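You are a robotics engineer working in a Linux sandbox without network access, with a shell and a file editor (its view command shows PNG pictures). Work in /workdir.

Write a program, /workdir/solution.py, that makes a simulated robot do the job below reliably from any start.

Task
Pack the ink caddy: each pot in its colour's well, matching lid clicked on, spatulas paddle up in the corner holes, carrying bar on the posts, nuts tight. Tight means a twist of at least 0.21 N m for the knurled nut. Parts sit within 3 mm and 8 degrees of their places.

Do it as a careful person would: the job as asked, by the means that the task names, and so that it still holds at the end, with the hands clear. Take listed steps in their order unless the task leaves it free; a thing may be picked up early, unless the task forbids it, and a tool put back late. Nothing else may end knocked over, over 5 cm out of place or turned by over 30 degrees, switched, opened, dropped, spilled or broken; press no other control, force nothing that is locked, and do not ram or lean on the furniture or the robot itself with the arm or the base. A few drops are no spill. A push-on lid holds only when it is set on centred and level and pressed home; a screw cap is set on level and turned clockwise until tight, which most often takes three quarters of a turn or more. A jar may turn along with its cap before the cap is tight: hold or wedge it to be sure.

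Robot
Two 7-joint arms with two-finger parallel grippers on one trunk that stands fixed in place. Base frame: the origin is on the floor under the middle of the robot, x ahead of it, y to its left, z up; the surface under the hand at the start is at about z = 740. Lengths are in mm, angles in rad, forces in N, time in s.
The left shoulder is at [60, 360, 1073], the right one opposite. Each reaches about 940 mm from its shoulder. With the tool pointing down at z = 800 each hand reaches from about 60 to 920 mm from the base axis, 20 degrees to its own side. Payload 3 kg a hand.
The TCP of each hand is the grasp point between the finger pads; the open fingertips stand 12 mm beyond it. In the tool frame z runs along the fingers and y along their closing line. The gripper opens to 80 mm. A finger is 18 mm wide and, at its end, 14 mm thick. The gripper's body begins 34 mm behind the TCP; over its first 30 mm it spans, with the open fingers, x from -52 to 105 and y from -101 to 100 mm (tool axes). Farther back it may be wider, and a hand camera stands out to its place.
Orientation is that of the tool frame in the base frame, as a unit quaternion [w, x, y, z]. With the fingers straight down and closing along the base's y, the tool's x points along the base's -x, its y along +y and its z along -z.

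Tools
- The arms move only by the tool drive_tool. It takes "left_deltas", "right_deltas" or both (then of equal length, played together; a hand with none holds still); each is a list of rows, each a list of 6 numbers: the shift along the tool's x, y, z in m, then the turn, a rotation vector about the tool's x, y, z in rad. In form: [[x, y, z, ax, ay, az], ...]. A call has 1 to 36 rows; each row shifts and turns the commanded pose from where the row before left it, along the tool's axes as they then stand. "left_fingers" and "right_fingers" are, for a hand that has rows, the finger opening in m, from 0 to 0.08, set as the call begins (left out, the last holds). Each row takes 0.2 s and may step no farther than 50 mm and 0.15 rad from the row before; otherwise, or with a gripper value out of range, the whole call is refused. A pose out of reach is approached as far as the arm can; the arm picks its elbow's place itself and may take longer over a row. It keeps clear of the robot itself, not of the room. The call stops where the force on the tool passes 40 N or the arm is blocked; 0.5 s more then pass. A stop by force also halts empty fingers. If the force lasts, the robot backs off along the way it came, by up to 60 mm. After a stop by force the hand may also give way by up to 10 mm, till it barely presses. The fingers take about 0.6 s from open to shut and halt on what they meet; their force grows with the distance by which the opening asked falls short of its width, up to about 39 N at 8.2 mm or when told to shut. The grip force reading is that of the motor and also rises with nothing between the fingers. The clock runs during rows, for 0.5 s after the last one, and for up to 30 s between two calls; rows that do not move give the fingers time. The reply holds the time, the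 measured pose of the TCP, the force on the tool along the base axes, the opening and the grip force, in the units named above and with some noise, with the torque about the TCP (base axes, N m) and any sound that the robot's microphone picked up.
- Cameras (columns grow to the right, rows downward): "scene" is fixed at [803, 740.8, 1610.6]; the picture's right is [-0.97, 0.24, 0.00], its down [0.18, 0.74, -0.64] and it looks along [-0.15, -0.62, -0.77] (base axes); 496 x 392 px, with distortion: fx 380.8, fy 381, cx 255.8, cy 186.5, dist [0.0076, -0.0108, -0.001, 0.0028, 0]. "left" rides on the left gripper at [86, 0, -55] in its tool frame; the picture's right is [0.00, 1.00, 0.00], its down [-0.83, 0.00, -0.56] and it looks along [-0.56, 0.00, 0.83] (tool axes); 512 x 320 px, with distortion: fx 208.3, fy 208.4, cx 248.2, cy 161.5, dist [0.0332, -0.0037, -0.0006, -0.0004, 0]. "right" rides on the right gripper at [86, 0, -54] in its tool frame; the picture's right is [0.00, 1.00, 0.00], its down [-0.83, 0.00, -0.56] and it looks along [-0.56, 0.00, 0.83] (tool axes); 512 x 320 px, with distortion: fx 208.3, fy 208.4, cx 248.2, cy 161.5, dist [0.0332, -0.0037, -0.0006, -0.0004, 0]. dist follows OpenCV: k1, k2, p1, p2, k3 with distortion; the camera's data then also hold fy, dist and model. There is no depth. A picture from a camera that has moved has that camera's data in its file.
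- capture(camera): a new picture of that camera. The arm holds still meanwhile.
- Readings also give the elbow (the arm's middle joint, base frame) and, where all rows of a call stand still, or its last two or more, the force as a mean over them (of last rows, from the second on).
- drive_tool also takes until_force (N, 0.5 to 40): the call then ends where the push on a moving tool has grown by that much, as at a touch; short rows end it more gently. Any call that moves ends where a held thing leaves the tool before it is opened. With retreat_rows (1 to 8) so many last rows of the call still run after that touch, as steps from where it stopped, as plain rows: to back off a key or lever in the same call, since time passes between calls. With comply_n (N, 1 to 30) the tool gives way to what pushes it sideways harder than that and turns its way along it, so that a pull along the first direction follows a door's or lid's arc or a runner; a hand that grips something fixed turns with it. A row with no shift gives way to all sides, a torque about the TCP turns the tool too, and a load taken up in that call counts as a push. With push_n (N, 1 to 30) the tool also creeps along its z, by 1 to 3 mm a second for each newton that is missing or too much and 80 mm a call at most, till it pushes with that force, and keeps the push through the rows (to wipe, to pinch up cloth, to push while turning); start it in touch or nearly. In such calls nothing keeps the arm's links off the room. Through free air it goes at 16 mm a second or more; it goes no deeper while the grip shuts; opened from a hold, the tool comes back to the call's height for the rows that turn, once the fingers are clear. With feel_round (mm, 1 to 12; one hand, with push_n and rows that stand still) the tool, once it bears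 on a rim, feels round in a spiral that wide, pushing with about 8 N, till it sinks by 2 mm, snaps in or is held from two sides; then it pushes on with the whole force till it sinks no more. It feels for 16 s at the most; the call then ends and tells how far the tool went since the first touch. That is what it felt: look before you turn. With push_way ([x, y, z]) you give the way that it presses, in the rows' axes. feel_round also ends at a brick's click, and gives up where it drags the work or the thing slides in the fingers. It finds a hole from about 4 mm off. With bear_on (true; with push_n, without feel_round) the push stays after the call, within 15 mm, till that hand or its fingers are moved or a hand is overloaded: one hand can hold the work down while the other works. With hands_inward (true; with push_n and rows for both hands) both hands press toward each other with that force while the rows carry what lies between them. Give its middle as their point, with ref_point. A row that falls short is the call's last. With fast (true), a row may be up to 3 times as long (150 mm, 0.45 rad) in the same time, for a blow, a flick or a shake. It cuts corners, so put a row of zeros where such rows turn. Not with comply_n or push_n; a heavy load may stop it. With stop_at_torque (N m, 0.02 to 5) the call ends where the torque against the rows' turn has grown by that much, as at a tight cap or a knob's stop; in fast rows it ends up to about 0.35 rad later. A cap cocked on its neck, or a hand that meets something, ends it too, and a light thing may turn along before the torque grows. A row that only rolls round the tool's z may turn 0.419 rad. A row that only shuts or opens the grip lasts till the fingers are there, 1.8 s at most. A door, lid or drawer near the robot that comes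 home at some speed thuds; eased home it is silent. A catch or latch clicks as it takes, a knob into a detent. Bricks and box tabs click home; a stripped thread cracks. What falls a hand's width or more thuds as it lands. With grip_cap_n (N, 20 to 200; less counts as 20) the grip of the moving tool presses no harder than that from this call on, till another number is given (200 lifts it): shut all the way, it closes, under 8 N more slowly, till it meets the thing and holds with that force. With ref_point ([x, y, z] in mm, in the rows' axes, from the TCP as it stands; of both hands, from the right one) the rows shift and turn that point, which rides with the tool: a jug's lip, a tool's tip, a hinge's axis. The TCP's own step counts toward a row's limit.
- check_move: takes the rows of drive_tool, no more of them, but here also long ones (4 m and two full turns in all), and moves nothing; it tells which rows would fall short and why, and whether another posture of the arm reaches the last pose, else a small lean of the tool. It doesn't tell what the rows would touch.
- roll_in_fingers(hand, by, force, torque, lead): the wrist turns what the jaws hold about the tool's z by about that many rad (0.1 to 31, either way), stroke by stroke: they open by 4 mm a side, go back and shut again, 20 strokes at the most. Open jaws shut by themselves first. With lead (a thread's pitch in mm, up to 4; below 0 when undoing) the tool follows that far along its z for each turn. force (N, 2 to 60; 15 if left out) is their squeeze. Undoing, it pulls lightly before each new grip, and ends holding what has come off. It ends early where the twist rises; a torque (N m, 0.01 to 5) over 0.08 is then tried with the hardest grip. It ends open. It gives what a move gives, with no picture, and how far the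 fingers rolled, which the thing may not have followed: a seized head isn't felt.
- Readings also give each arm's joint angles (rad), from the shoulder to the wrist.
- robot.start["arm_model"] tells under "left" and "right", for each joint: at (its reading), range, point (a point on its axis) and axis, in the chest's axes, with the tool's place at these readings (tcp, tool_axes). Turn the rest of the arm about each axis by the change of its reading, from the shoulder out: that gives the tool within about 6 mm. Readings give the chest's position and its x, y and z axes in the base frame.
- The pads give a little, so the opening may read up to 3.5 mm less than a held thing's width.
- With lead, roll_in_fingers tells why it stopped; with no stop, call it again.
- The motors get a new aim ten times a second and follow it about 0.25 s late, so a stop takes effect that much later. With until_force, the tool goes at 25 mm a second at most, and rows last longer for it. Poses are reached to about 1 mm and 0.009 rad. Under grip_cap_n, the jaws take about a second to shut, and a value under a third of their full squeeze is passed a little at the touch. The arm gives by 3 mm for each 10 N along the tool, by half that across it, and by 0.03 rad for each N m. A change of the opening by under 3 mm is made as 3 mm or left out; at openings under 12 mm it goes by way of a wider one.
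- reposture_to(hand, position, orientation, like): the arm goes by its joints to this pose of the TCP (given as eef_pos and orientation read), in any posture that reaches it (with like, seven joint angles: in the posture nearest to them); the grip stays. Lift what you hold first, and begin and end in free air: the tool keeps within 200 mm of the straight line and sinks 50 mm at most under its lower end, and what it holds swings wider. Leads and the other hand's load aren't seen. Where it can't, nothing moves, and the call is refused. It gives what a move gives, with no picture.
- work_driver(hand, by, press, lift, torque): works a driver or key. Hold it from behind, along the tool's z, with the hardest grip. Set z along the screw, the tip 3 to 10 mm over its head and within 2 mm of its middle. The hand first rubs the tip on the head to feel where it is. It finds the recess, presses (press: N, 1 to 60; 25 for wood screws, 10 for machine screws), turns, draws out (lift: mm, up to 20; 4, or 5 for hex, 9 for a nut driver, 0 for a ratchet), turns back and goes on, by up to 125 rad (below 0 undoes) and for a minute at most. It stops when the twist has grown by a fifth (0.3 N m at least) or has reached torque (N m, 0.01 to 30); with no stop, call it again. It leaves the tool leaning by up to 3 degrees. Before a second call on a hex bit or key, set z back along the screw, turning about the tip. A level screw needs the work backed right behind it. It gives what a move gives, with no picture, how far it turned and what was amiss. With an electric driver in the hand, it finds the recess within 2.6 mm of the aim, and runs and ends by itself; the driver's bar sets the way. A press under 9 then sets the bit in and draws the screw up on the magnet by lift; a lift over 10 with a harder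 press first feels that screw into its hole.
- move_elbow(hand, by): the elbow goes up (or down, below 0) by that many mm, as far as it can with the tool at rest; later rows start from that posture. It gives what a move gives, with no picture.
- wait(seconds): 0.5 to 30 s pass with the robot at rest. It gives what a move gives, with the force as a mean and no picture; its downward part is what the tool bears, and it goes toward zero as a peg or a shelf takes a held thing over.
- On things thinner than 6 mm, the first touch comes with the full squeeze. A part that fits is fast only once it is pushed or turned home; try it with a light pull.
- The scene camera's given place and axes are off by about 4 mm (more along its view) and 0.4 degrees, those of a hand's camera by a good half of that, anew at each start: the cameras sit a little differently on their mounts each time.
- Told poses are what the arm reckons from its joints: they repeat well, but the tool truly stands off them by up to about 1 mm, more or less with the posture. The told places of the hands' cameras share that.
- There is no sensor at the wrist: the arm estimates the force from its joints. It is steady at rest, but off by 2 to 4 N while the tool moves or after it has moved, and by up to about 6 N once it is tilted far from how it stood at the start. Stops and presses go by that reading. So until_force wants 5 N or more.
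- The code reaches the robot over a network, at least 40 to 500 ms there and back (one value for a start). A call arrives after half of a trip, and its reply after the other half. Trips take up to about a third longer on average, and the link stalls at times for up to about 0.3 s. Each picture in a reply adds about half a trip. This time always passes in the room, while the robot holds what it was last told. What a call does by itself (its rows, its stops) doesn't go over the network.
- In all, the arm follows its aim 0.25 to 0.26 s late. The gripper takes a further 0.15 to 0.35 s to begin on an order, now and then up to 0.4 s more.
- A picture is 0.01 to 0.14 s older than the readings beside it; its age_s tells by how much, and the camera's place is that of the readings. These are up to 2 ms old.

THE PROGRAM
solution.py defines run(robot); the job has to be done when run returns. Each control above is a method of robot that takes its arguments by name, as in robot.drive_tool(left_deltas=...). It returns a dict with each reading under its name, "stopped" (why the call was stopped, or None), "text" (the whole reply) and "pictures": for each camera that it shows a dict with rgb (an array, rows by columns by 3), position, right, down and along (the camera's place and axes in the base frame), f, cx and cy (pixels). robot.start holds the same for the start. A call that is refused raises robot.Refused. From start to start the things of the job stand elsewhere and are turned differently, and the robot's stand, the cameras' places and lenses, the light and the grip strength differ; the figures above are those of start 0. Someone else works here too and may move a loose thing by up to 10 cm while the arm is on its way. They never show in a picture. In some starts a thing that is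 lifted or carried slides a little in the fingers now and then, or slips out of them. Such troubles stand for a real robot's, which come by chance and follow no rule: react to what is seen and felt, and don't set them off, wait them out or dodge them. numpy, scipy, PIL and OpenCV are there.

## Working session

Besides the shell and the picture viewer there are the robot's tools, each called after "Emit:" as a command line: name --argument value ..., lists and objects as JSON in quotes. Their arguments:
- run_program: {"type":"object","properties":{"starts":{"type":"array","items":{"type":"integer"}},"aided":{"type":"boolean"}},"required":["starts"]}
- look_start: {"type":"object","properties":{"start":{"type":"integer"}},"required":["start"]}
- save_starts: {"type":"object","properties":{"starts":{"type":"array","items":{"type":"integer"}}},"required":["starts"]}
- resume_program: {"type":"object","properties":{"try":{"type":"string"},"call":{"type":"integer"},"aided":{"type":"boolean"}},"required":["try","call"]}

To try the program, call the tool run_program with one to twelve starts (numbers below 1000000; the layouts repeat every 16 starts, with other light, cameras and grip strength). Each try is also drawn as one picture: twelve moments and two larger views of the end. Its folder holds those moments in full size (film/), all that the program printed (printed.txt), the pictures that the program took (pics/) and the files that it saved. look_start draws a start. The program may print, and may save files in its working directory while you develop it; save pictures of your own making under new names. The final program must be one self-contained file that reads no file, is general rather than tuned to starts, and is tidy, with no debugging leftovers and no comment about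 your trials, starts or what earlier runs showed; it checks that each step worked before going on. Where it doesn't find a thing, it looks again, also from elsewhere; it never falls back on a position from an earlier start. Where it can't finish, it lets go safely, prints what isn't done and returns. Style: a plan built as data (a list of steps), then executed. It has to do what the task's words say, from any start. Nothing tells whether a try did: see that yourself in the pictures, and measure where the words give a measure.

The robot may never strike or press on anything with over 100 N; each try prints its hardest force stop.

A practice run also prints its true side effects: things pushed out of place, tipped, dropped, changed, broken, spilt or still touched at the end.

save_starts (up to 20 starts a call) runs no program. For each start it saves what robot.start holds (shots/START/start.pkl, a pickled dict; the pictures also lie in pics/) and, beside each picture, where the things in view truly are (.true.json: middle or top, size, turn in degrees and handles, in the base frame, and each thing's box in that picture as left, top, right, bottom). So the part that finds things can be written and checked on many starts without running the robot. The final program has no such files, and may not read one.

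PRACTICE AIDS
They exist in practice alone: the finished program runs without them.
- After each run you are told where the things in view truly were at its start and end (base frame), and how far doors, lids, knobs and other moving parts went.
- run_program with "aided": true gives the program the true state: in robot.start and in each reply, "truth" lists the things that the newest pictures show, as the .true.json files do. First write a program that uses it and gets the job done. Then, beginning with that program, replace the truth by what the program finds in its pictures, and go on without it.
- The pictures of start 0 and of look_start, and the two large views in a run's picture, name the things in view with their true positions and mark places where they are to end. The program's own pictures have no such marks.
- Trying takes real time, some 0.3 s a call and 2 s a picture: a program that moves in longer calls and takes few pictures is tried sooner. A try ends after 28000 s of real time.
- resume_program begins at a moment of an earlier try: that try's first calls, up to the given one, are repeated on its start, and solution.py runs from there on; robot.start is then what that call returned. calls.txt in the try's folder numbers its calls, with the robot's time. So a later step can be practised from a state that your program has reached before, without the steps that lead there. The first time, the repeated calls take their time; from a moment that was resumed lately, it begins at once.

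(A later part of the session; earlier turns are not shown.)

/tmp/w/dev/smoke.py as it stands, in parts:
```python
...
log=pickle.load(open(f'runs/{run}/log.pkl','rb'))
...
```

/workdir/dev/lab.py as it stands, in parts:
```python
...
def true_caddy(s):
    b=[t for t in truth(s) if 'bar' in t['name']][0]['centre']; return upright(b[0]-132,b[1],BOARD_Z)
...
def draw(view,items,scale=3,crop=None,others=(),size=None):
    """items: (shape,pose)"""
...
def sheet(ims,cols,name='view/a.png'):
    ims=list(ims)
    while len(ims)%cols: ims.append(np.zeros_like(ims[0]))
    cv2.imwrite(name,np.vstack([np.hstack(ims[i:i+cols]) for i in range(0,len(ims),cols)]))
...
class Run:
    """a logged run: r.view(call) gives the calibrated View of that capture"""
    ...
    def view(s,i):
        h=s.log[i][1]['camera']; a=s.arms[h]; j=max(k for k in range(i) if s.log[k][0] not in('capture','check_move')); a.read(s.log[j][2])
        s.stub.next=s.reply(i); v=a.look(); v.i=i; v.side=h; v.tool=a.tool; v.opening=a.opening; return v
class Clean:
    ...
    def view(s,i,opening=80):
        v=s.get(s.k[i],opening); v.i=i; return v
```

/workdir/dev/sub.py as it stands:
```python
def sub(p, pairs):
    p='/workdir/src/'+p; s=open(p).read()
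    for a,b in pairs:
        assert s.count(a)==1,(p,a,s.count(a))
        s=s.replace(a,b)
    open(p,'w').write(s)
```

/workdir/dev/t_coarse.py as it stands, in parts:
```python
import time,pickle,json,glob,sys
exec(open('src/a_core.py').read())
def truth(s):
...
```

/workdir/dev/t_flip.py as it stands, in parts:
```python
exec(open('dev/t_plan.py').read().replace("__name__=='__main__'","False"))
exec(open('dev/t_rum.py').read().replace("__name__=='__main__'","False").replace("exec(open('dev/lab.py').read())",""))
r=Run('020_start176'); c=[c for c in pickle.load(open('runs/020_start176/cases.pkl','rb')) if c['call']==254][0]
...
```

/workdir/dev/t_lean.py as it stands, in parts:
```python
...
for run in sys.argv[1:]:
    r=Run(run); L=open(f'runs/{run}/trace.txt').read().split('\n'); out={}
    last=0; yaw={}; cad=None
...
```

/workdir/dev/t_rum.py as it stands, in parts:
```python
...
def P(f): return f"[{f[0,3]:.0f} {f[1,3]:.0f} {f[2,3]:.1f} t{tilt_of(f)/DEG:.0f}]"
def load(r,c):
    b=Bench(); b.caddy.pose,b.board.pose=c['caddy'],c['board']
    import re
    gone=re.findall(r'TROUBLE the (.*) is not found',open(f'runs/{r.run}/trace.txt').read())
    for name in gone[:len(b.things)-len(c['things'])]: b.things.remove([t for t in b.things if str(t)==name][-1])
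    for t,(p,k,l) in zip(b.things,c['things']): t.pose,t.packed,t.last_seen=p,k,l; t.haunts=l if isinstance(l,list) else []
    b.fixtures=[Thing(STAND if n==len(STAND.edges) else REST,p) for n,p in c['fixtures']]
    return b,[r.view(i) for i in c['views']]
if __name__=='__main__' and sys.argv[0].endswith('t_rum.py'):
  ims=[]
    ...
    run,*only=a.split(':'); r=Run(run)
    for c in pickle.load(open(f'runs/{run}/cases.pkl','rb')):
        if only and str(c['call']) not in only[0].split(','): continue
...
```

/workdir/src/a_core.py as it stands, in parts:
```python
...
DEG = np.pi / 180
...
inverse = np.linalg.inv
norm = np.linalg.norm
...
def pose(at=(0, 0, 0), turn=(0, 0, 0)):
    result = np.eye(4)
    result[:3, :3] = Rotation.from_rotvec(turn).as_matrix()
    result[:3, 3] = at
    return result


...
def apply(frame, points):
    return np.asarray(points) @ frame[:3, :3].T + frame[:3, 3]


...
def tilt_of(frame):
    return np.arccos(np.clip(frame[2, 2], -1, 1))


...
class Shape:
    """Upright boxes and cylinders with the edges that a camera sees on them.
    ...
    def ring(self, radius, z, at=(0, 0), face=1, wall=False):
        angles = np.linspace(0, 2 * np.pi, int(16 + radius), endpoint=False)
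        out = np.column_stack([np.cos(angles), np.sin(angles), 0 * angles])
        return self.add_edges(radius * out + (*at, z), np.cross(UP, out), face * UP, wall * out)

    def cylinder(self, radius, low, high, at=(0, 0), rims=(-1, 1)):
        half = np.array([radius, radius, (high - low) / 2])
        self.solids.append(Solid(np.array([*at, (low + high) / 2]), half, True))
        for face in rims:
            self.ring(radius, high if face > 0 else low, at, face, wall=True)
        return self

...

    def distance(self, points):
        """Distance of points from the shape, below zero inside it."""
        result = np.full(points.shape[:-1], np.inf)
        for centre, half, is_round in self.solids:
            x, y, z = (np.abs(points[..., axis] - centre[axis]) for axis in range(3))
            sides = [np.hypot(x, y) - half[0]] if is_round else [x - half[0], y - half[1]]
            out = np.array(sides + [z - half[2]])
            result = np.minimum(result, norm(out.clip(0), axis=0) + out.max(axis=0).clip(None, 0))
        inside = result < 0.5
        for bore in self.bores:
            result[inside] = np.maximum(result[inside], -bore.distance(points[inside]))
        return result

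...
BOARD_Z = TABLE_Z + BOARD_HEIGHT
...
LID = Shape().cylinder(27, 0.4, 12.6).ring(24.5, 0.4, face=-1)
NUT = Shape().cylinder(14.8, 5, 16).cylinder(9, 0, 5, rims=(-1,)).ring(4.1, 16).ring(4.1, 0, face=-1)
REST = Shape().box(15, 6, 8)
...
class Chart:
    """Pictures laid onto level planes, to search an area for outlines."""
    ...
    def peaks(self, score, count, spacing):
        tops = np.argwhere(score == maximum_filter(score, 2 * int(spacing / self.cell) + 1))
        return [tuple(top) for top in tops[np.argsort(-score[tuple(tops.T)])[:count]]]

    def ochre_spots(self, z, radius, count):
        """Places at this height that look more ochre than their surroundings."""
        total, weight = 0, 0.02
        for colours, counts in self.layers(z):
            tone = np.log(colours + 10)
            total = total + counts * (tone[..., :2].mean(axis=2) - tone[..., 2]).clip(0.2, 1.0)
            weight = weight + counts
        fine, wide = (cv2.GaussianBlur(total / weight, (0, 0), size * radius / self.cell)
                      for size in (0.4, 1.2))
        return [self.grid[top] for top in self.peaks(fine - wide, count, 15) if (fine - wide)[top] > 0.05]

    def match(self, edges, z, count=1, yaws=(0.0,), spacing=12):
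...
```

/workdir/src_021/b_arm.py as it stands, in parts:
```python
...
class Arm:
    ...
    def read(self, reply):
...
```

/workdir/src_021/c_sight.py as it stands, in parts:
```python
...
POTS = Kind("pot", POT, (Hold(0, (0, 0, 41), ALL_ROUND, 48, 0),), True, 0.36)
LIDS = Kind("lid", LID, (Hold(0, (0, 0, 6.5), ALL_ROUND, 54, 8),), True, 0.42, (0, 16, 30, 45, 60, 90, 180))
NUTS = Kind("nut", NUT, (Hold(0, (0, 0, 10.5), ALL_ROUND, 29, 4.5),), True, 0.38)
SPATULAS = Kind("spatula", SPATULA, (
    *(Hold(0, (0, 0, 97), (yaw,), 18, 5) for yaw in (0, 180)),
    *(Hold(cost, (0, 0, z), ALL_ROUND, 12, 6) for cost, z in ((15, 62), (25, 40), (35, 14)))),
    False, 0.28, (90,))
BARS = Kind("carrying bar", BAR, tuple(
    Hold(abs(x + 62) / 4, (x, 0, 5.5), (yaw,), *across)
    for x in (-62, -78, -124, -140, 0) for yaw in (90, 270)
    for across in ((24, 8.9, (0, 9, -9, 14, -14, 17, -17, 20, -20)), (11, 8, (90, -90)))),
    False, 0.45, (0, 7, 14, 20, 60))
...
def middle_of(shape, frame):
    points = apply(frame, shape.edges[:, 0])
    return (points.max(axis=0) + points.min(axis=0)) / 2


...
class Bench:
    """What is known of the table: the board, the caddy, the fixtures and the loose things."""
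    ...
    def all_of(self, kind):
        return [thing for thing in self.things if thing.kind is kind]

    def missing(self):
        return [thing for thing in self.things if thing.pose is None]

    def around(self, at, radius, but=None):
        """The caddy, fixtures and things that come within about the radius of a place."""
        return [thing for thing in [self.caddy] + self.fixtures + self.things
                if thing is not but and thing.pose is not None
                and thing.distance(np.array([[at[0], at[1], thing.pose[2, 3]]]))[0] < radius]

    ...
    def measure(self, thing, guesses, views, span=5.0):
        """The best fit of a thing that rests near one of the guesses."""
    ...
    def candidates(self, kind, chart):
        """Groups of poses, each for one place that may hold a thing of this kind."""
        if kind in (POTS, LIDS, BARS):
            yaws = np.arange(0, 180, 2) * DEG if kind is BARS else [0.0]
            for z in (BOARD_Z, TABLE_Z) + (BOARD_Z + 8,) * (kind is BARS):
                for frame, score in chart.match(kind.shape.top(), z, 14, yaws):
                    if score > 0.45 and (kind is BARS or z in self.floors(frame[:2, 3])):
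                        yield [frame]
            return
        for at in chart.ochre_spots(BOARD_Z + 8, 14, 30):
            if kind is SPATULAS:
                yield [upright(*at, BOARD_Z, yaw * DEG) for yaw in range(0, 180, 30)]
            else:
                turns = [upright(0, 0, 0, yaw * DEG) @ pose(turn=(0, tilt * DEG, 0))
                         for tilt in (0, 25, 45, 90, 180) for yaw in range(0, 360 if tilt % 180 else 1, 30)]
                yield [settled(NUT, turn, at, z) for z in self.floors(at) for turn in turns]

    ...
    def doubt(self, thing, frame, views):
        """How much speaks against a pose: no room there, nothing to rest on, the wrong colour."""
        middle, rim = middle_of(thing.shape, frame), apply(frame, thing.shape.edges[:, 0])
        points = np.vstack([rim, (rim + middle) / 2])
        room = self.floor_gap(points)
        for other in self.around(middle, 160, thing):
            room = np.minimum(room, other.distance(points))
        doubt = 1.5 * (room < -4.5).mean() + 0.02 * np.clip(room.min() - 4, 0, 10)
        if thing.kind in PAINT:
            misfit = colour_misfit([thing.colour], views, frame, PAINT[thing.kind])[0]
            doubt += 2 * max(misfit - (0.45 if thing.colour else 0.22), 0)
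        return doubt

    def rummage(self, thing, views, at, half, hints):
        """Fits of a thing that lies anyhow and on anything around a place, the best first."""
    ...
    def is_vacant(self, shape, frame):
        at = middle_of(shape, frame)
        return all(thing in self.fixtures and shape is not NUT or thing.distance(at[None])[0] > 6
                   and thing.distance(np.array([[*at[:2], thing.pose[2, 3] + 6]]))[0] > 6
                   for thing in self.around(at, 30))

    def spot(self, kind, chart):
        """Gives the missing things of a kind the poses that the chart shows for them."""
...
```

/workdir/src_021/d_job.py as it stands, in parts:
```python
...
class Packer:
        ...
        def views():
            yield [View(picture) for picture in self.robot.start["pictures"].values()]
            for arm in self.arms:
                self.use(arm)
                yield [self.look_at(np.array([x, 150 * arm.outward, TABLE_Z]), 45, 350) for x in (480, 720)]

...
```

```bash
cd /workdir; python3 - <<'E'
exec(open('/workdir/dev/sub.py').read())
sub('a_core.py',[
('''    def ochre_spots(self, z, radius, count):
        """Places at this height that look more ochre than their surroundings."""
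        total, weight = 0, 0.02
''','''    def ochre(self, z):
        """How much more ochre than their surroundings spots of a nut's size look at this height."""
        total, weight = 0, 0.02
'''),
('''        fine, wide = (cv2.GaussianBlur(total / weight, (0, 0), size * radius / self.cell)
                      for size in (0.4, 1.2))
        return [self.grid[top] for top in self.peaks(fine - wide, count, 15) if (fine - wide)[top] > 0.05]
''','''        fine, wide = (cv2.GaussianBlur(total / weight, (0, 0), size / self.cell) for size in (5.6, 16.8))
        return fine - wide

    def ochre_spots(self, z, count):
        score = self.ochre(z)
        return [self.grid[top] for top in self.peaks(score, count, 15) if score[top] > 0.05]
'''),
('''    def distance(self, points):
        """Distance of points from the shape, below zero inside it."""''','''    def distance(self, points, hollow=True):
        """Distance of points from the shape, with or without its bores; below zero inside it."""'''),
("        for bore in self.bores:\n","        for bore in self.bores if hollow else []:\n"),
("NUT = Shape().cylinder(14.8, 5, 16).cylinder(9, 0, 5, rims=(-1,)).ring(4.1, 16).ring(4.1, 0, face=-1)",
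 "NUT = Shape(0.4).cylinder(14.8, 5, 16).cylinder(9, 0, 5, rims=(-1,)).ring(4.1, 16).ring(4.1, 0, face=-1)"),
])
sub('c_sight.py',[
("chart.ochre_spots(BOARD_Z + 8, 14, 30)","chart.ochre_spots(BOARD_Z + 8, 30)"),
('''    def distance(self, points):
        return self.shape.distance(apply(inverse(self.pose), points))''','''    def distance(self, points, hollow=True):
        return self.shape.distance(apply(inverse(self.pose), points), hollow)'''),
('''        """How much speaks against a pose: no room there, nothing to rest on, the wrong colour."""''',
 '''        """How much speaks against a pose: no room there, nothing to rest on, the wrong colour.

        A nut shows few edges, so it counts in its favour if the spot stands out by its colour.
        """'''),
("            room = np.minimum(room, other.distance(points))\n        doubt","            room = np.minimum(room, other.distance(points, other is self.caddy or thing.kind is SPATULAS))\n        doubt"),
('''            doubt += 2 * max(misfit - (0.45 if thing.colour else 0.22), 0)
''','''            doubt += 2 * max(misfit - (0.45 if thing.colour else 0.22), 0)
        if thing.kind is NUTS:
            doubt -= 0.4 * Chart(views, middle[:2], (42, 42), 3).ochre(middle[2])[14, 14].clip(0, 0.4)
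'''),
])
E
cat > dev/t_nuts.py <<'E'
exec(open('dev/t_rum.py').read().replace("__name__=='__main__'","False"))
np.set_printoptions(precision=0)
import re
for run in sorted(x for x in os.listdir('runs') if x[:3] in sys.argv[1].split(',') and os.path.exists(f'runs/{x}/cases.pkl')):
    tr=open(f'runs/{run}/trace.txt').read(); old={int(m[0]):m[1] for m in re.findall(r'(?:rummage|closer) nut #(\d+) (.*)',tr)}
    if not old: continue
    r=Run(run)
    for c in pickle.load(open(f'runs/{run}/cases.pkl','rb')):
        if c['call'] not in old: continue
        try: b,views=load(r,c)
        except Exception as e: print(run,'skip',e); continue
        ts=[t for t in b.missing() if t.kind is NUTS]
        if not ts: continue
        t=ts[0]; half=16 if f"closer nut #{c['call']} " in tr else 130
        fits=b.rummage(t,views,c['at'],half,t.haunts[-4:]); m=middle_of(NUT,fits[0].pose); rest=[f for f in fits if norm(middle_of(NUT,f.pose)-m)>15]
        och=lambda f:(lambda q:Chart(views,q[:2],(42,42),3).ochre(q[2])[14,14])(middle_of(NUT,f.pose))
        print(run[:3],run[-3:],c['call'],half,m,f"t{tilt_of(fits[0].pose)/DEG:.0f} s{fits[0].support:.2f} o{och(fits[0]):.2f}",*[f"other {f.support:.2f} o{och(f):.2f}" for f in rest[:1]],'|| old',re.sub(r' +',' ',old[c['call']].split('mid')[1]),flush=True)
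E
cat > dev/t_184b.py <<'E'
exec(open('dev/t_184.py').read().split("for calls,at")[0])
for calls,at,half in (((384,386,388),(417,165,772),130),((396,398,400),(416,164,755),16),((634,636,638),(416,164,755),16),((355,357,359),(438,170,750),16),((487,489,491),(640,-420,772),130),((493,495,497),(641,-339,760),16),((499,501,503),(566,-339,760),16),((851,853,855),(566,-339,760),16),((877,879,881),(641,-339,760),16),((806,808,810),(641,455,760),16)):
    f=b.rummage(nut,[c.view(i) for i in calls],np.array(at,float),half,[])[0]; print(calls,P(f.pose),f"s{f.support:.2f}")
E
python3 dev/t_184b.py & (timeout 550 python3 dev/t_nuts.py 019,020); wait
```

```text
019 155 646 130 [511. 152. 751.] t18 s0.83 o0.48 other 0.24 o-0.01 || old  [511.2 151.7 751.2] t18 0.64 0.62 0.56 | other 0.22
019 155 652 16 [511. 152. 751.] t19 s0.86 o0.47 other -0.13 o0.13 || old  [511.6 151.5 751.4] t21 0.70 0.68 0.68 | other -0.47
019 155 719 130 [ 610. -131.  759.] t3 s0.84 o0.43 other 0.25 o-0.03 || old  [ 610.2 -130.7 759.6] t3 0.66 0.66 0.31 | other 0.31
019 155 725 16 [ 610. -131.  759.] t0 s0.89 o0.44 other 0.20 o0.16 || old  [ 610.4 -130.7 759.4] t1 0.70 0.70 0.70 | other 0.13
019 156 548 130 [606. 362. 759.] t0 s0.93 o0.37 other 0.35 o0.06 || old  [606.2 362.3 759.7] t1 0.78 0.78 0.27 | other 0.25
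(384, 386, 388) [418.2 155.7 754.2 y100 t92] s0.50
(396, 398, 400) [418.0 155.6 753.6 y100 t91] s0.56
(634, 636, 638) [418.1 156.1 753.2 y-80 t89] s0.59
(355, 357, 359) [438.7 170.0 755.8 y-103 t177] s0.76
(487, 489, 491) [649.4 -335.0 773.3 y29 t63] s0.29
(493, 495, 497) [631.9 -339.9 767.1 y150 t5] s0.29
(499, 501, 503) [557.2 -340.7 767.6 y150 t4] s0.31
(851, 853, 855) [560.0 -340.6 766.5 y150 t5] s0.33
(877, 879, 881) [640.7 -345.2 768.4 y91 t49] s0.32
(806, 808, 810) [634.0 455.7 766.8 y150 t1] s0.24
019 156 554 16 [606. 362. 760.] t2 s0.94 o0.39 other 0.21 o0.13 || old  [606.4 362.3 760. ] t1 0.77 0.77 0.76 | other
019 157 588 130 [485. 179. 748.] t178 s0.87 o0.45 other 0.18 o0.00 || old  [484.9 178.3 748.2] t180 0.73 0.72 0.29 | other 0.29
019 157 594 16 [485. 178. 748.] t179 s0.90 o0.47 other -0.78 o-0.03 || old  [485. 178.3 748.3] t180 0.75 0.75 0.75 | other -0.84
019 157 676 130 [633. -74. 783.] t1 s0.99 o0.37 other 0.38 o-0.02 || old  [632.7 -74.4 784.1] t2 0.77 0.77 0.35 | other 0.35
019 157 682 16 [633. -74. 784.] t1 s0.97 o0.37 other 0.24 o0.22 || old  [632.6 -74.3 783.5] t0 0.77 0.76 0.76 | other 0.19
019 158 811 130 [629. 412. 759.] t1 s0.88 o0.42 other 0.29 o0.02 || old  [628.6 412.3 759.2] t3 0.68 0.68 0.35 | other 0.35
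019 158 817 16 [628. 413. 760.] t2 s0.87 o0.43 other 0.26 o0.14 || old  [628.6 412.6 759.9] t2 0.68 0.68 0.67 | other 0.14
019 160 522 130 [609. 112. 761.] t4 s0.79 o0.43 other 0.40 o0.38 || old  [608.6 112. 759.6] t3 0.63 0.63 0.62 | other 0.34
019 160 530 16 [609. 112. 760.] t1 s0.84 o0.43 other 0.19 o0.12 || old  [608.7 112.3 759.8] t1 0.66 0.66 0.66 | other
019 160 584 130 [ 693. -145.  760.] t2 s0.88 o0.35 other 0.26 o-0.02 || old  [ 693. -144.5 760.2] t2 0.73 0.73 0.23 | other 0.23
019 160 590 16 [ 693. -144.  760.] t2 s0.88 o0.37 other 0.21 o0.06 || old  [ 692.9 -144.1 760.5] t2 0.70 0.70 0.70 | other 0.15
019 161 515 130 [705. 308. 760.] t2 s0.90 o0.42 other 0.31 o0.11 || old  [704.8 308. 760.3] t2 0.70 0.70 0.29 | other 0.29
019 161 521 16 [705. 308. 760.] t3 s0.90 o0.43 other 0.18 o0.07 || old  [704.7 308.1 760.2] t2 0.70 0.70 0.70 | other
019 161 569 130 [464. -14. 748.] t2 s0.98 o0.48 other 0.20 o0.01 || old  [463.7 -13.7 747.6] t0 0.79 0.79 0.78 | other 0.18
019 161 575 16 [463. -13. 748.] t1 s0.97 o0.49 other 0.13 o0.16 || old  [463.6 -13.6 748.2] t1 0.75 0.75 0.75 | other -1.25
019 163 552 130 [469. 127. 755.] t133 s0.43 o0.42 other 0.37 o0.33 || old  [512.2 104.3 764.2] t12 0.41 0.37 0.26 | other 0.37
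019 163 558 16 [517. 108. 773.] t9 s0.42 o0.38 other 0.34 o0.33 || old  [513.8 104.8 764.8] t3 0.23 0.20 0.18 | other 0.20
019 163 564 130 [523. 106. 773.] t5 s0.45 o0.36 other 0.30 o-0.04 || old  [574.5 184.1 793.8] t78 0.34 0.29 0.28 | other 0.28
019 163 570 130 [476. 453. 768.] t69 s0.27 o0.01 other 0.23 o0.01 || old  [550.5 238.5 767.9] t84 0.18 0.16 0.16 | other 0.16
019 163 576 130 [ 477. -251.  762.] t64 s0.20 o0.01 other 0.19 o-0.02 || old  [ 477.1 -250.9 761.9] t63 0.18 0.15 0.14 | other 0.15
019 163 582 130 [683. 261. 788.] t7 s0.24 o0.04 other 0.24 o0.01 || old  [651.2 267.6 781.2] t69 0.28 0.22 0.21 | other 0.22
019 163 589 130 [647. -37. 870.] t116 s0.24 o0.01 other 0.23 o-0.04 || old  [582.5 -16.7 839.2] t93 0.28 0.25 0.23 | other 0.25
019 163 596 130 [783.   7. 762.] t41 s0.41 o0.09 other 0.35 o0.12 || old  [780.5 19.2 774.2] t57 0.34 0.31 0.25 | other 0.31
019 163 602 130 [551. 509. 779.] t11 s0.32 o0.13 other 0.21 o0.06 || old  [555.4 506.2 765.4] t11 0.27 0.26 0.26 | other 0.17
019 163 610 130 [785. 217. 766.] t45 s0.29 o0.15 other 0.24 o-0.04 || old  [782.9 216.6 773.3] t69 0.32 0.24 0.24 | other 0.20
019 163 619 130 [783.   2. 764.] t22 s0.35 o0.14 other 0.16 o-0.02 || old  [783. 2.1 763.8] t22 0.27 0.23 0.22 | other 0.17
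019 163 625 130 [ 553. -296.  778.] t67 s0.27 o0.15 other 0.22 o0.03 || old  [ 471. -292.1 760.3] t85 0.19 0.19 0.18 | other 0.19
019 163 632 130 [644. 506. 776.] t43 s0.29 o0.17 other 0.28 o0.15 || old  [568. 505.5 759.8] t14 0.39 0.34 0.34 | other 0.34
019 163 638 16 [559. 503. 776.] t5 s0.31 o0.13 other 0.16 o0.09 || old  [567.8 504.7 760.8] t9 0.35 0.33 0.29 | other 0.25
019 163 645 130 [ 640. -289.  776.] t49 s0.30 o0.19 other 0.27 o0.16 || old  [ 565.1 -291.9 764.2] t4 0.36 0.33 0.33 | other 0.33
019 163 654 130 [975. 706. 756.] t89 s-0.90 o-0.00 other -0.91 o0.00 || old  [766.8 559.6 769.6] t85 0.23 0.22 0.21 | other 0.21
019 163 661 130 [ 788. -338.  759.] t72 s0.22 o0.03 other 0.13 o0.03 || old  [ 756.8 -411.1 750.8] t84 -0.18 -0.26 -0.33 | other -0.50
019 163 686 130 [493. -75. 759.] t2 s0.86 o0.42 other 0.29 o0.04 || old  [492.6 -74.7 759.4] t4 0.70 0.69 0.26 | other 0.26
019 163 692 16 [492. -75. 760.] t2 s0.90 o0.42 other 0.28 o0.24 || old  [492.6 -74.8 759.8] t2 0.70 0.70 0.70 | other 0.19
019 165 671 130 [463. 238. 754.] t90 s0.65 o0.46 other 0.28 o0.05 || old  [463. 237.9 753.4] t91 0.40 0.24 0.23 | other 0.24
019 165 677 16 [463. 238. 753.] t93 s0.64 o0.46 other 0.19 o-0.03 || old  [462.6 237.5 753.9] t90 0.43 0.43 0.42 | other 0.17
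019 165 683 130 [463. 243. 753.] t34 s0.38 o0.43 other 0.23 o0.02 || old  [463.5 237.6 751.8] t91 0.44 0.23 0.22 | other 0.22
019 165 689 16 [463. 237. 754.] t92 s0.65 o0.46 other 0.15 o-0.03 || old  [462.4 237.6 754.6] t90 0.46 0.45 0.29 | other -0.26
019 165 695 130 [641. 257. 863.] t71 s0.29 o0.04 other 0.25 o0.05 || old  [644.4 249.9 866. ] t80 0.28 0.23 0.20 | other 0.23
019 165 701 130 [462. 238. 753.] t88 s0.59 o0.45 other 0.19 o0.02 || old  [475.6 92.4 765.9] t70 0.21 0.20 0.19 | other 0.20
019 165 707 130 [773.  13. 773.] t68 s0.28 o0.12 other 0.26 o0.10 || old  [773.4 18.4 777.6] t106 0.26 0.26 0.25 | other 0.26
019 165 713 130 [477. 487. 767.] t60 s0.22 o0.02 other 0.21 o0.01 || old  [551.6 504.8 758.6] t3 0.20 0.17 0.16 | other 0.12
019 165 719 130 [645. 506. 776.] t40 s0.25 o0.17 other 0.25 o0.14 || old  [641.6 509. 771.5] t7 0.29 0.29 0.28 | other 0.28
019 165 727 130 [784. 220. 773.] t94 s0.26 o0.14 other 0.21 o-0.04 || old  [784.3 218.6 772.2] t97 0.24 0.24 0.23 | other 0.20
019 165 733 130 [784.   7. 762.] t45 s0.36 o0.10 other 0.30 o0.11 || old  [794.6 218.4 761.5] t61 0.27 0.26 0.26 | other 0.26
019 165 739 130 [481. -49. 762.] t5 s0.73 o0.43 other 0.39 o0.41 || old  [480.5 -48.8 762.5] t4 0.54 0.33 0.16 | other 0.16
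019 165 745 16 [480. -47. 779.] t88 s0.33 o0.43 other 0.17 o0.09 || old  [481.4 -47.5 764.5] t10 0.27 0.20 0.16 | other 0.16
019 165 752 130 [716. -19. 786.] t88 s0.26 o0.14 other 0.23 o0.01 || old  [584.2 -6.4 825.3] t84 0.29 0.23 0.23 | other 0.23
019 165 761 130 [740. 559. 764.] t89 s0.23 o-0.00 other -0.70 o-0.03 || old  [747.3 552.6 762.7] t82 0.27 0.22 0.21 | other 0.22
019 165 768 130 [729. -51. 778.] t42 s0.24 o0.10 other 0.14 o0.01 || old  [781.5 0.6 769.9] t98 0.22 0.22 0.14 | other 0.14
019 165 774 130 [ 553. -295.  777.] t67 s0.26 o0.15 other 0.22 o0.03 || old  [ 467.9 -252.3 759.9] t90 0.20 0.18 0.18 | other 0.18
019 165 780 130 [ 641. -293.  776.] t44 s0.28 o0.20 other 0.25 o0.15 || old  [ 640.8 -288.7 757.7] t15 0.38 0.29 0.28 | other 0.29
019 165 788 130 [ 785. -336.  765.] t107 s0.22 o0.03 other 0.09 o0.04 || old  [ 798.7 -328.6 756.8] t106 0.14 0.12 0.10 | other -0.08
019 165 822 130 [423. 231. 748.] t2 s0.93 o0.50 other 0.20 o0.02 || old  [423.2 230.7 747.6] t1 0.70 0.69 0.69 | other 0.18
019 165 828 16 [423. 231. 748.] t1 s0.94 o0.50 other 0.19 o0.14 || old  [423.1 230.5 747.8] t0 0.72 0.72 0.72 | other -1.02
019 166 579 130 [530. 241. 760.] t2 s1.00 o0.40 other 0.22 o0.13 || old  [530.4 240.4 759.9] t1 0.82 0.82 0.27 | other 0.22
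019 166 585 16 [530. 240. 761.] t1 s0.99 o0.40 other 0.17 o0.04 || old  [530.3 240.4 760.4] t1 0.81 0.81 0.81 | other 0.16
020 167 590 130 [ 604. -103.  783.] t0 s0.99 o0.36 other 0.31 o0.14 || old  [ 604.3 -102.6 783.4] t1 0.82 0.80 0.67 | other 0.34
020 167 596 16 [ 604. -103.  784.] t0 s0.94 o0.34 other 0.41 o0.34 || old  [ 604.4 -103. 783.9] t1 0.74 0.74 0.73 | other 0.26
020 168 526 130 [585. 315. 759.] t3 s0.83 o0.46 other 0.25 o0.05 || old  [584.4 314.5 758.5] t2 0.67 0.65 0.26 | other 0.26
020 168 532 16 [584. 314. 760.] t1 s0.85 o0.46 other 0.21 o0.14 || old  [584.5 313.8 760. ] t1 0.67 0.67 0.67 | other
020 168 589 130 [ 612. -161.  760.] t1 s0.95 o0.39 other 0.26 o-0.03 || old  [ 611.7 -161.1 760.4] t3 0.77 0.76 0.29 | other 0.25
020 168 595 16 [ 612. -161.  760.] t1 s0.95 o0.40 other 0.24 o0.17 || old  [ 611.7 -161.3 759.9] t0 0.77 0.76 0.76 | other 0.12
020 169 735 130 [511. -43. 747.] t2 s0.97 o0.44 other 0.30 o0.29 || old  [511.3 -43.6 747.1] t1 0.79 0.78 0.78 | other 0.20
020 169 741 16 [511. -43. 748.] t1 s0.94 o0.44 other 0.22 o0.16 || old  [511.5 -43.6 748.3] t1 0.74 0.74 0.74 | other -0.65
020 170 861 130 [628.  81. 760.] t179 s0.76 o0.45 other 0.21 o0.00 || old  [628.2 81.2 759.9] t179 0.60 0.60 0.30 | other 0.30
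020 170 867 16 [628.  81. 760.] t179 s0.77 o0.47 other 0.21 o-0.03 || old  [628.1 81.1 759.7] t179 0.62 0.61 0.61 | other 0.27
020 170 902 130 [601. 101. 759.] t4 s0.85 o0.47 other 0.23 o0.26 || old  [601.4 101.1 759.3] t4 0.68 0.68 0.34 | other 0.34
020 170 908 16 [601. 101. 759.] t3 s0.86 o0.46 other 0.24 o0.02 || old  [601.2 101. 759.3] t2 0.67 0.66 0.66 | other 0.19
020 171 592 130 [514.  89. 754.] t53 s0.74 o0.47 other 0.38 o0.38 || old  [515. 88.8 749.9] t13 0.36 0.35 0.31 | other 0.31
020 171 598 16 [515.  88. 755.] t53 s0.76 o0.47 other 0.28 o0.19 || old  [514.6 88.6 754.8] t53 0.59 0.59 0.34 | other 0.17
020 171 664 130 [587. -34. 761.] t11 s0.64 o0.41 other 0.25 o0.03 || old  [586.5 -34.5 760.2] t6 0.44 0.42 0.27 | other 0.27
020 171 670 16 [588. -34. 765.] t27 s0.88 o0.40 other 0.24 o-0.06 || old  [588. -34.4 764.8] t27 0.65 0.64 0.64 | other 0.19
020 172 562 130 [655. 301. 760.] t1 s0.85 o0.42 other 0.31 o0.09 || old  [655.1 301. 759.8] t1 0.66 0.66 0.27 | other 0.27
020 172 568 16 [655. 302. 760.] t4 s0.84 o0.41 other 0.23 o0.08 || old  [655.1 301.3 760.1] t2 0.65 0.65 0.65 | other 0.17
020 174 717 130 [491.  38. 747.] t3 s0.98 o0.48 other 0.24 o0.01 || old  [490.8 37.7 747.3] t1 0.80 0.79 0.26 | other 0.21
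020 174 723 16 [491.  38. 748.] t1 s1.00 o0.46 other -0.11 o0.27 || old  [490.8 37.6 748.1] t1 0.76 0.76 0.76 | other
020 175 669 130 [ 579. -186.  760.] t1 s0.90 o0.38 other 0.27 o-0.03 || old  [ 579. -186.2 760.6] t1 0.73 0.73 0.30 | other 0.30
020 175 677 16 [ 578. -186.  761.] t1 s0.91 o0.39 other 0.20 o-0.06 || old  [ 578.3 -185.9 760.5] t1 0.72 0.72 0.71 | other 0.11
020 176 791 130 [609. 116. 759.] t4 s0.93 o0.37 other 0.42 o0.36 || old  [609.5 116.1 758.5] t1 0.77 0.77 0.77 | other 0.36
020 176 797 16 [610. 116. 760.] t1 s0.93 o0.38 other 0.21 o0.16 || old  [609.6 116. 760.1] t0 0.75 0.75 0.75 | other
020 176 851 130 [ 720. -136.  759.] t3 s0.91 o0.36 other 0.34 o0.11 || old  [ 720.4 -136. 758.7] t2 0.74 0.73 0.39 | other 0.39
020 176 857 16 [ 721. -136.  760.] t1 s0.92 o0.37 other 0.24 o0.05 || old  [ 720.6 -136. 760. ] t1 0.75 0.74 0.74 | other 0.18
020 177 678 130 [512. 209. 754.] t43 s0.89 o0.48 other 0.29 o0.01 || old  [512.2 209. 753.9] t43 0.71 0.70 0.50 | other 0.25
020 177 684 16 [512. 209. 753.] t42 s0.92 o0.47 other -0.01 o0.09 || old  [512.2 208.9 753.3] t42 0.74 0.74 0.74 | other
020 178 484 130 [731. 308. 761.] t1 s0.91 o0.47 other 0.27 o-0.03 || old  [731.3 308.2 760.9] t3 0.70 0.69 0.28 | other 0.28
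020 178 490 16 [731. 308. 760.] t3 s0.94 o0.47 other 0.06 o-0.07 || old  [731.5 308. 760.1] t2 0.75 0.75 0.75 | other
020 178 508 130 [732. 308. 759.] t2 s0.90 o0.47 other 0.23 o0.03 || old  [731.7 308.1 760.9] t3 0.71 0.70 0.70 | other 0.24
020 178 514 16 [731. 308. 761.] t3 s0.88 o0.48 other 0.10 o0.10 || old  [731.6 307.7 760.8] t1 0.69 0.69 0.69 | other
020 178 566 130 [564. -43. 754.] t54 s0.75 o0.46 other 0.25 o0.03 || old  [563.4 -42.4 750.4] t15 0.33 0.30 0.29 | other 0.25
020 178 572 130 [564. -44. 757.] t54 s0.82 o0.45 other 0.27 o0.10 || old  [563.9 -44.1 758. ] t56 0.63 0.34 0.32 | other 0.16
020 178 578 16 [565. -43. 754.] t55 s0.84 o0.47 other 0.36 o0.32 || old  [564.7 -42.5 754.4] t55 0.66 0.66 0.65 | other 0.23
```

```bash
cd /workdir; cat > /tmp/v.py <<'E'
exec(open('dev/t_rum.py').read().replace("__name__=='__main__'","False"))
np.set_printoptions(precision=0); ims=[]
for run,call,half in (('019_start163',552,130),('019_start163',558,16),('019_start165',739,130),('019_start165',745,16),('019_start165',683,130)):
    r=Run(run); c=[c for c in pickle.load(open(f'runs/{run}/cases.pkl','rb')) if c['call']==call][0]; b,views=load(r,c)
    t=[t for t in b.missing() if t.kind is NUTS][0]; fits=b.rummage(t,views,c['at'],half,t.haunts[-4:]); m=middle_of(NUT,fits[0].pose)
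    print(run,call,[P(x.pose) if x.pose is not None else None for x in b.all_of(NUTS)],[(P(f.pose),round(f.support,2)) for f in fits[:3]])
    ims+=[draw(v,[(NUT,fits[0].pose)],crop=(m,45),size=210) for v in views[:3]]
sheet(ims,6)
E
python3 /tmp/v.py
```

```text
019_start163 552 [None, '[513 104 751.8 t0]'] [('[463 132 761.9 t133]', np.float64(0.43)), ('[507 111 770.7 t4]', np.float64(0.37)), ('[464 125 751.4 t2]', np.float64(0.36))]
019_start163 558 [None, '[513 104 751.8 t0]'] [('[518 109 764.7 t9]', np.float64(0.42)), ('[517 103 777.9 t86]', np.float64(0.35)), ('[513 110 784.3 t92]', np.float64(0.34))]
019_start165 739 ['[481 -48 751.8 t0]', None] [('[480 -49 754.2 t5]', np.float64(0.73)), ('[490 -42 777.3 t87]', np.float64(0.39)), ('[478 -49 757.3 t9]', np.float64(0.36))]
019_start165 745 ['[481 -48 751.8 t0]', None] [('[472 -47 778.4 t88]', np.float64(0.33)), ('[476 -49 781.2 t88]', np.float64(0.32)), ('[493 -40 780.5 t89]', np.float64(0.31))]
019_start165 683 ['[480 -47 751.9 t0]', None] [('[469 243 745.1 t34]', np.float64(0.38)), ('[468 241 753.7 t46]', np.float64(0.37)), ('[472 230 747.0 t48]', np.float64(0.36))]
```

View /workdir/view/a.png

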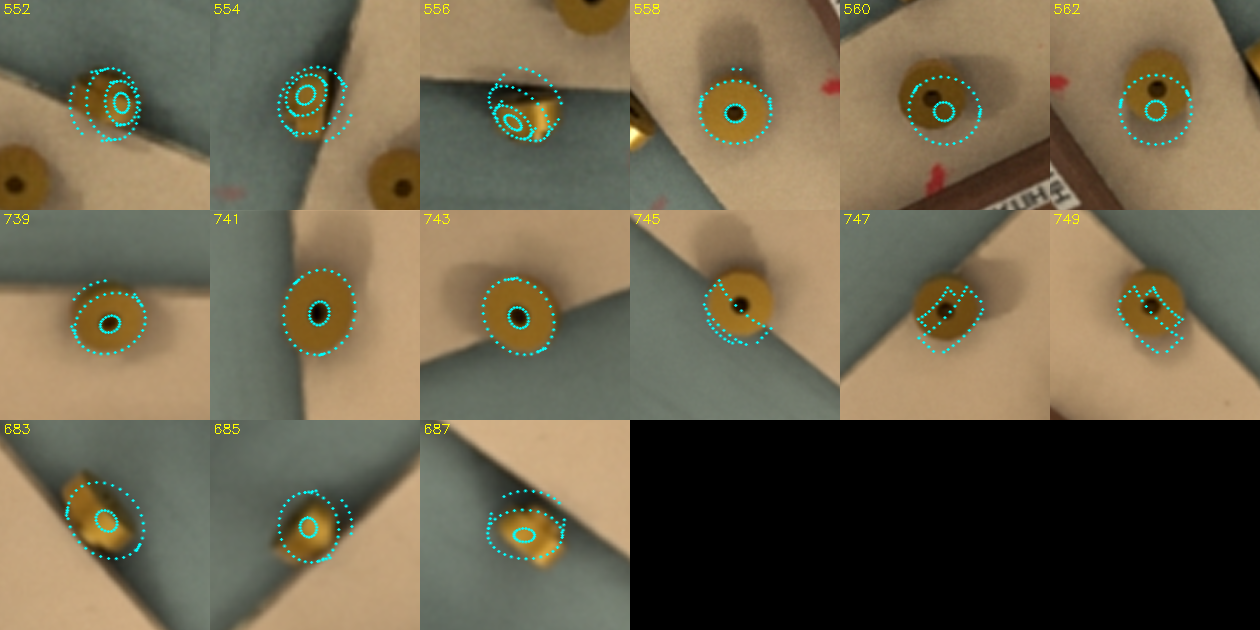

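```bash
cd /workdir; python3 - <<'E'
exec(open('/workdir/dev/sub.py').read())
sub('c_sight.py',[
('''        if thing.kind is NUTS:
            doubt -= 0.4 * Chart(views, middle[:2], (42, 42), 3).ochre(middle[2])[14, 14].clip(0, 0.4)
''','''        if thing.kind is NUTS:
            ochre = Chart(views, middle[:2], (42, 42), 3).ochre(middle[2])[14, 14]
            taken = any(other.kind is NUTS for other in self.around(middle, 10, thing))
            doubt += 0.3 if taken else 0.8 * (0.2 - ochre.clip(0.15, 0.4))
'''),
('''        A nut shows few edges, so it counts in its favour if the spot stands out by its colour.
''','''        A nut shows few edges, so a spot of brass speaks for it, unless the other nut is there.
'''),
])
E
cat dev/smoke.py; cat > dev/t_graze.py <<'E'
"""survey and in-hand fits of nuts for two grazing limits"""
exec(open('dev/t_rum.py').read().replace("__name__=='__main__'","False"))
np.set_printoptions(precision=1)
import re
for run in sys.argv[1:]:
    r=Run(run); tr=open(f'runs/{run}/trace.txt').read().split('\n'); end=[k for k,l in enumerate(tr) if l.startswith('caddy [')][0]
    last=max(int(l.split()[0][1:]) for l in tr[:end] if l.startswith('    #')); views=[r.view(i) for i in r.files if i<=last and r.log[i][1]['camera']!='scene'][:14]
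    b=Bench(); b.caddy.pose=true_caddy(r.n); b.board.pose=b.caddy.pose@pose((-10,0,-12)); chart=Chart(views,(b.caddy.pose[:3,3]-(50,0,0))[:2],(320,560))
    for k in (POTS,LIDS,BARS,SPATULAS): b.spot(k,chart)
    line=run[-3:]
    for g in (.05,.4):
        NUT.grazing=g; t=b.all_of(NUTS)[0]
        fits=sorted([b.measure(t,grp,views,7.5) for grp in b.candidates(NUTS,chart) if b.is_vacant(NUT,grp[0])],key=by_support,reverse=True)
        line+=f" || "+' '.join(f"{P(f.pose)}{f.support:.2f}" for f in fits[:2])+' next '+' '.join(f"{f.support:.2f}" for f in fits[2:3])
    print(line,flush=True)
E
ls runs | grep -E '^(015|022)' | tr '\n' ' '; (python3 dev/t_graze.py 020_start{167,168,169,170,171,172,173,174} > /tmp/g1.txt 2>&1 &); python3 dev/t_graze.py 020_start{175,176,177,178} 019_start{163,164,165,166} ; sleep 10; cat /tmp/g1.txt
```

```text
"""runs solution.py against the survey of a logged run, then an ideal stub, to catch slips of the pen"""
import sys,pickle,glob,os,cv2,numpy as np
run=sys.argv[1]
log=pickle.load(open(f'runs/{run}/log.pkl','rb'))
fs=sorted((int(os.path.basename(f).split('_')[0]),f) for f in glob.glob(f'runs/{run}/pics/*.png'))
files=dict(zip([i for i,l in enumerate(log) if l[0]=='capture'],[f for k,f in fs if k]))
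for c,p in log[0][2]['pictures'].items(): p['rgb']=cv2.imread(f'runs/{run}/pics/000_{c}.png')[...,::-1]
G={}; exec(open('solution.py').read(),G); G['REPLAY']=True
Rot=G['Rotation']; pose=G['pose']
class R:
    start=log[0][2]; Refused=KeyboardInterrupt; state=dict(log[0][2]); n=0
    def tool(s,h): w,x,y,z=s.state[h+'_orientation']; return pose(s.state[h+'_eef_pos'],Rot.from_quat([x,y,z,w]).as_rotvec())
    def drive_tool(s,**k):
        h='left' if 'left_deltas' in k else 'right'; T=s.tool(h); s.n+=1
        if s.n>int(sys.argv[2]): raise SystemExit
        for r in k[h+'_deltas']:
            assert np.linalg.norm(r[:3])<=.05 and np.linalg.norm(r[3:])<=.15,r
            T=T@pose(np.array(r[:3])*1000,r[3:])
        x,y,z,w=Rot.from_matrix(T[:3,:3]).as_quat(); s.state={**s.state,h+'_eef_pos':T[:3,3].tolist(),h+'_orientation':[w,x,y,z],'text':'','stopped':None,'pictures':{}}
        if h+'_fingers' in k: s.state[h+'_opening']=k[h+'_fingers']*1000 or G['_packer'].width
        return s.state
    def capture(s,camera):
        T=s.tool(camera); best=min((i for i in files if log[i][1]['camera']==camera),key=lambda i:np.linalg.norm(np.array(log[i][2]['pictures'][camera]['position'])-(T@[86,0,-55,1])[:3]))
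        log[best][2]['pictures'][camera]['rgb']=cv2.imread(files[best])[...,::-1]; return log[best][2]
_i=G['Packer'].__init__
def init(s,r): _i(s,r); G['_packer']=s
G['Packer'].__init__=init
try: G['run'](R())
except SystemExit: pass
print('\n'.join(l[:170] for l in G['_trace'] if not l.startswith('    #'))[-int(sys.argv[3]):])
015_start131 015_start132 015_start133 015_start134 015_start135 015_start136 015_start137 015_start138 015_start139 015_start140 015_start141 015_start142 022_start183 022_start184 175 || [509 -41 751.9 t0]0.65 [500 61 751.8 t0]0.61 next 0.30 || [509 -41 751.9 t0]0.64 [500 61 751.7 t0]0.64 next 0.32
176 || [607 116 752.0 t0]0.64 [616 -19 752.1 t0]0.60 next 0.45 || [607 116 752.0 t0]0.65 [616 -19 752.1 t0]0.64 next 0.39
177 || [464 -14 740.1 t0]0.58 [489 160 740.0 t0]0.48 next 0.28 || [464 -14 740.1 t0]0.58 [489 160 740.0 t0]0.51 next 0.28
178 || [536 138 740.1 t0]0.59 [544 29 740.1 t0]0.56 next 0.45 || [544 29 740.0 t0]0.60 [535 138 740.0 t0]0.60 next 0.22
163 || [447 123 739.9 t0]0.74 [513 104 751.9 t0]0.66 next 0.36 || [447 123 739.9 t0]0.77 [513 104 751.9 t0]0.69 next 0.32
164 || [583 43 751.9 t0]0.77 [603 186 752.1 t0]0.54 next 0.17 || [583 43 751.9 t0]0.80 [603 186 752.1 t0]0.54 next 0.19
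165 || [480 -47 752.0 t0]0.64 [454 147 740.0 t0]0.49 next 0.21 || [480 -47 751.9 t0]0.65 [454 147 740.0 t0]0.51 next 0.19
166 || [448 56 740.1 t0]0.67 [435 -31 740.0 t0]0.65 next 0.41 || [448 56 740.1 t0]0.70 [435 -31 740.0 t0]0.67 next 0.32
167 || [493 -8 751.9 t0]0.65 [414 64 739.9 t0]0.62 next 0.25 || [493 -8 751.9 t0]0.65 [414 64 739.9 t0]0.62 next 0.24
168 || [485 -63 752.0 t0]0.66 [453 84 739.8 t0]0.56 next 0.52 || [485 -63 752.0 t0]0.66 [453 84 739.8 t0]0.56 next 0.52
169 || [466 -149 739.8 t0]0.64 [521 -31 754.6 t90]0.47 next 0.28 || [466 -149 739.8 t0]0.64 [520 -31 754.5 t89]0.49 next 0.23
170 || [513 39 740.1 t0]0.76 [623 38 752.0 t0]0.59 next 0.28 || [513 39 740.1 t0]0.78 [623 38 752.0 t0]0.63 next 0.25
171 || [548 -14 752.0 t0]0.62 [521 88 755.5 t94]0.41 next 0.28 || [548 -14 752.0 t0]0.62 [520 88 755.1 t92]0.42 next 0.28
172 || [435 -55 740.1 t0]0.74 [437 119 740.1 t0]0.59 next 0.27 || [435 -55 740.1 t0]0.76 [438 119 740.2 t0]0.58 next 0.24
173 || [492 -39 740.2 t0]0.71 [576 -97 752.1 t0]0.65 next 0.21 || [492 -39 740.2 t0]0.74 [576 -97 752.1 t0]0.66 next 0.23
174 || [519 45 743.7 t23]0.81 [507 189 740.2 t0]0.76 next 0.28 || [519 45 743.7 t23]0.83 [507 189 740.1 t0]0.79 next 0.29
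```

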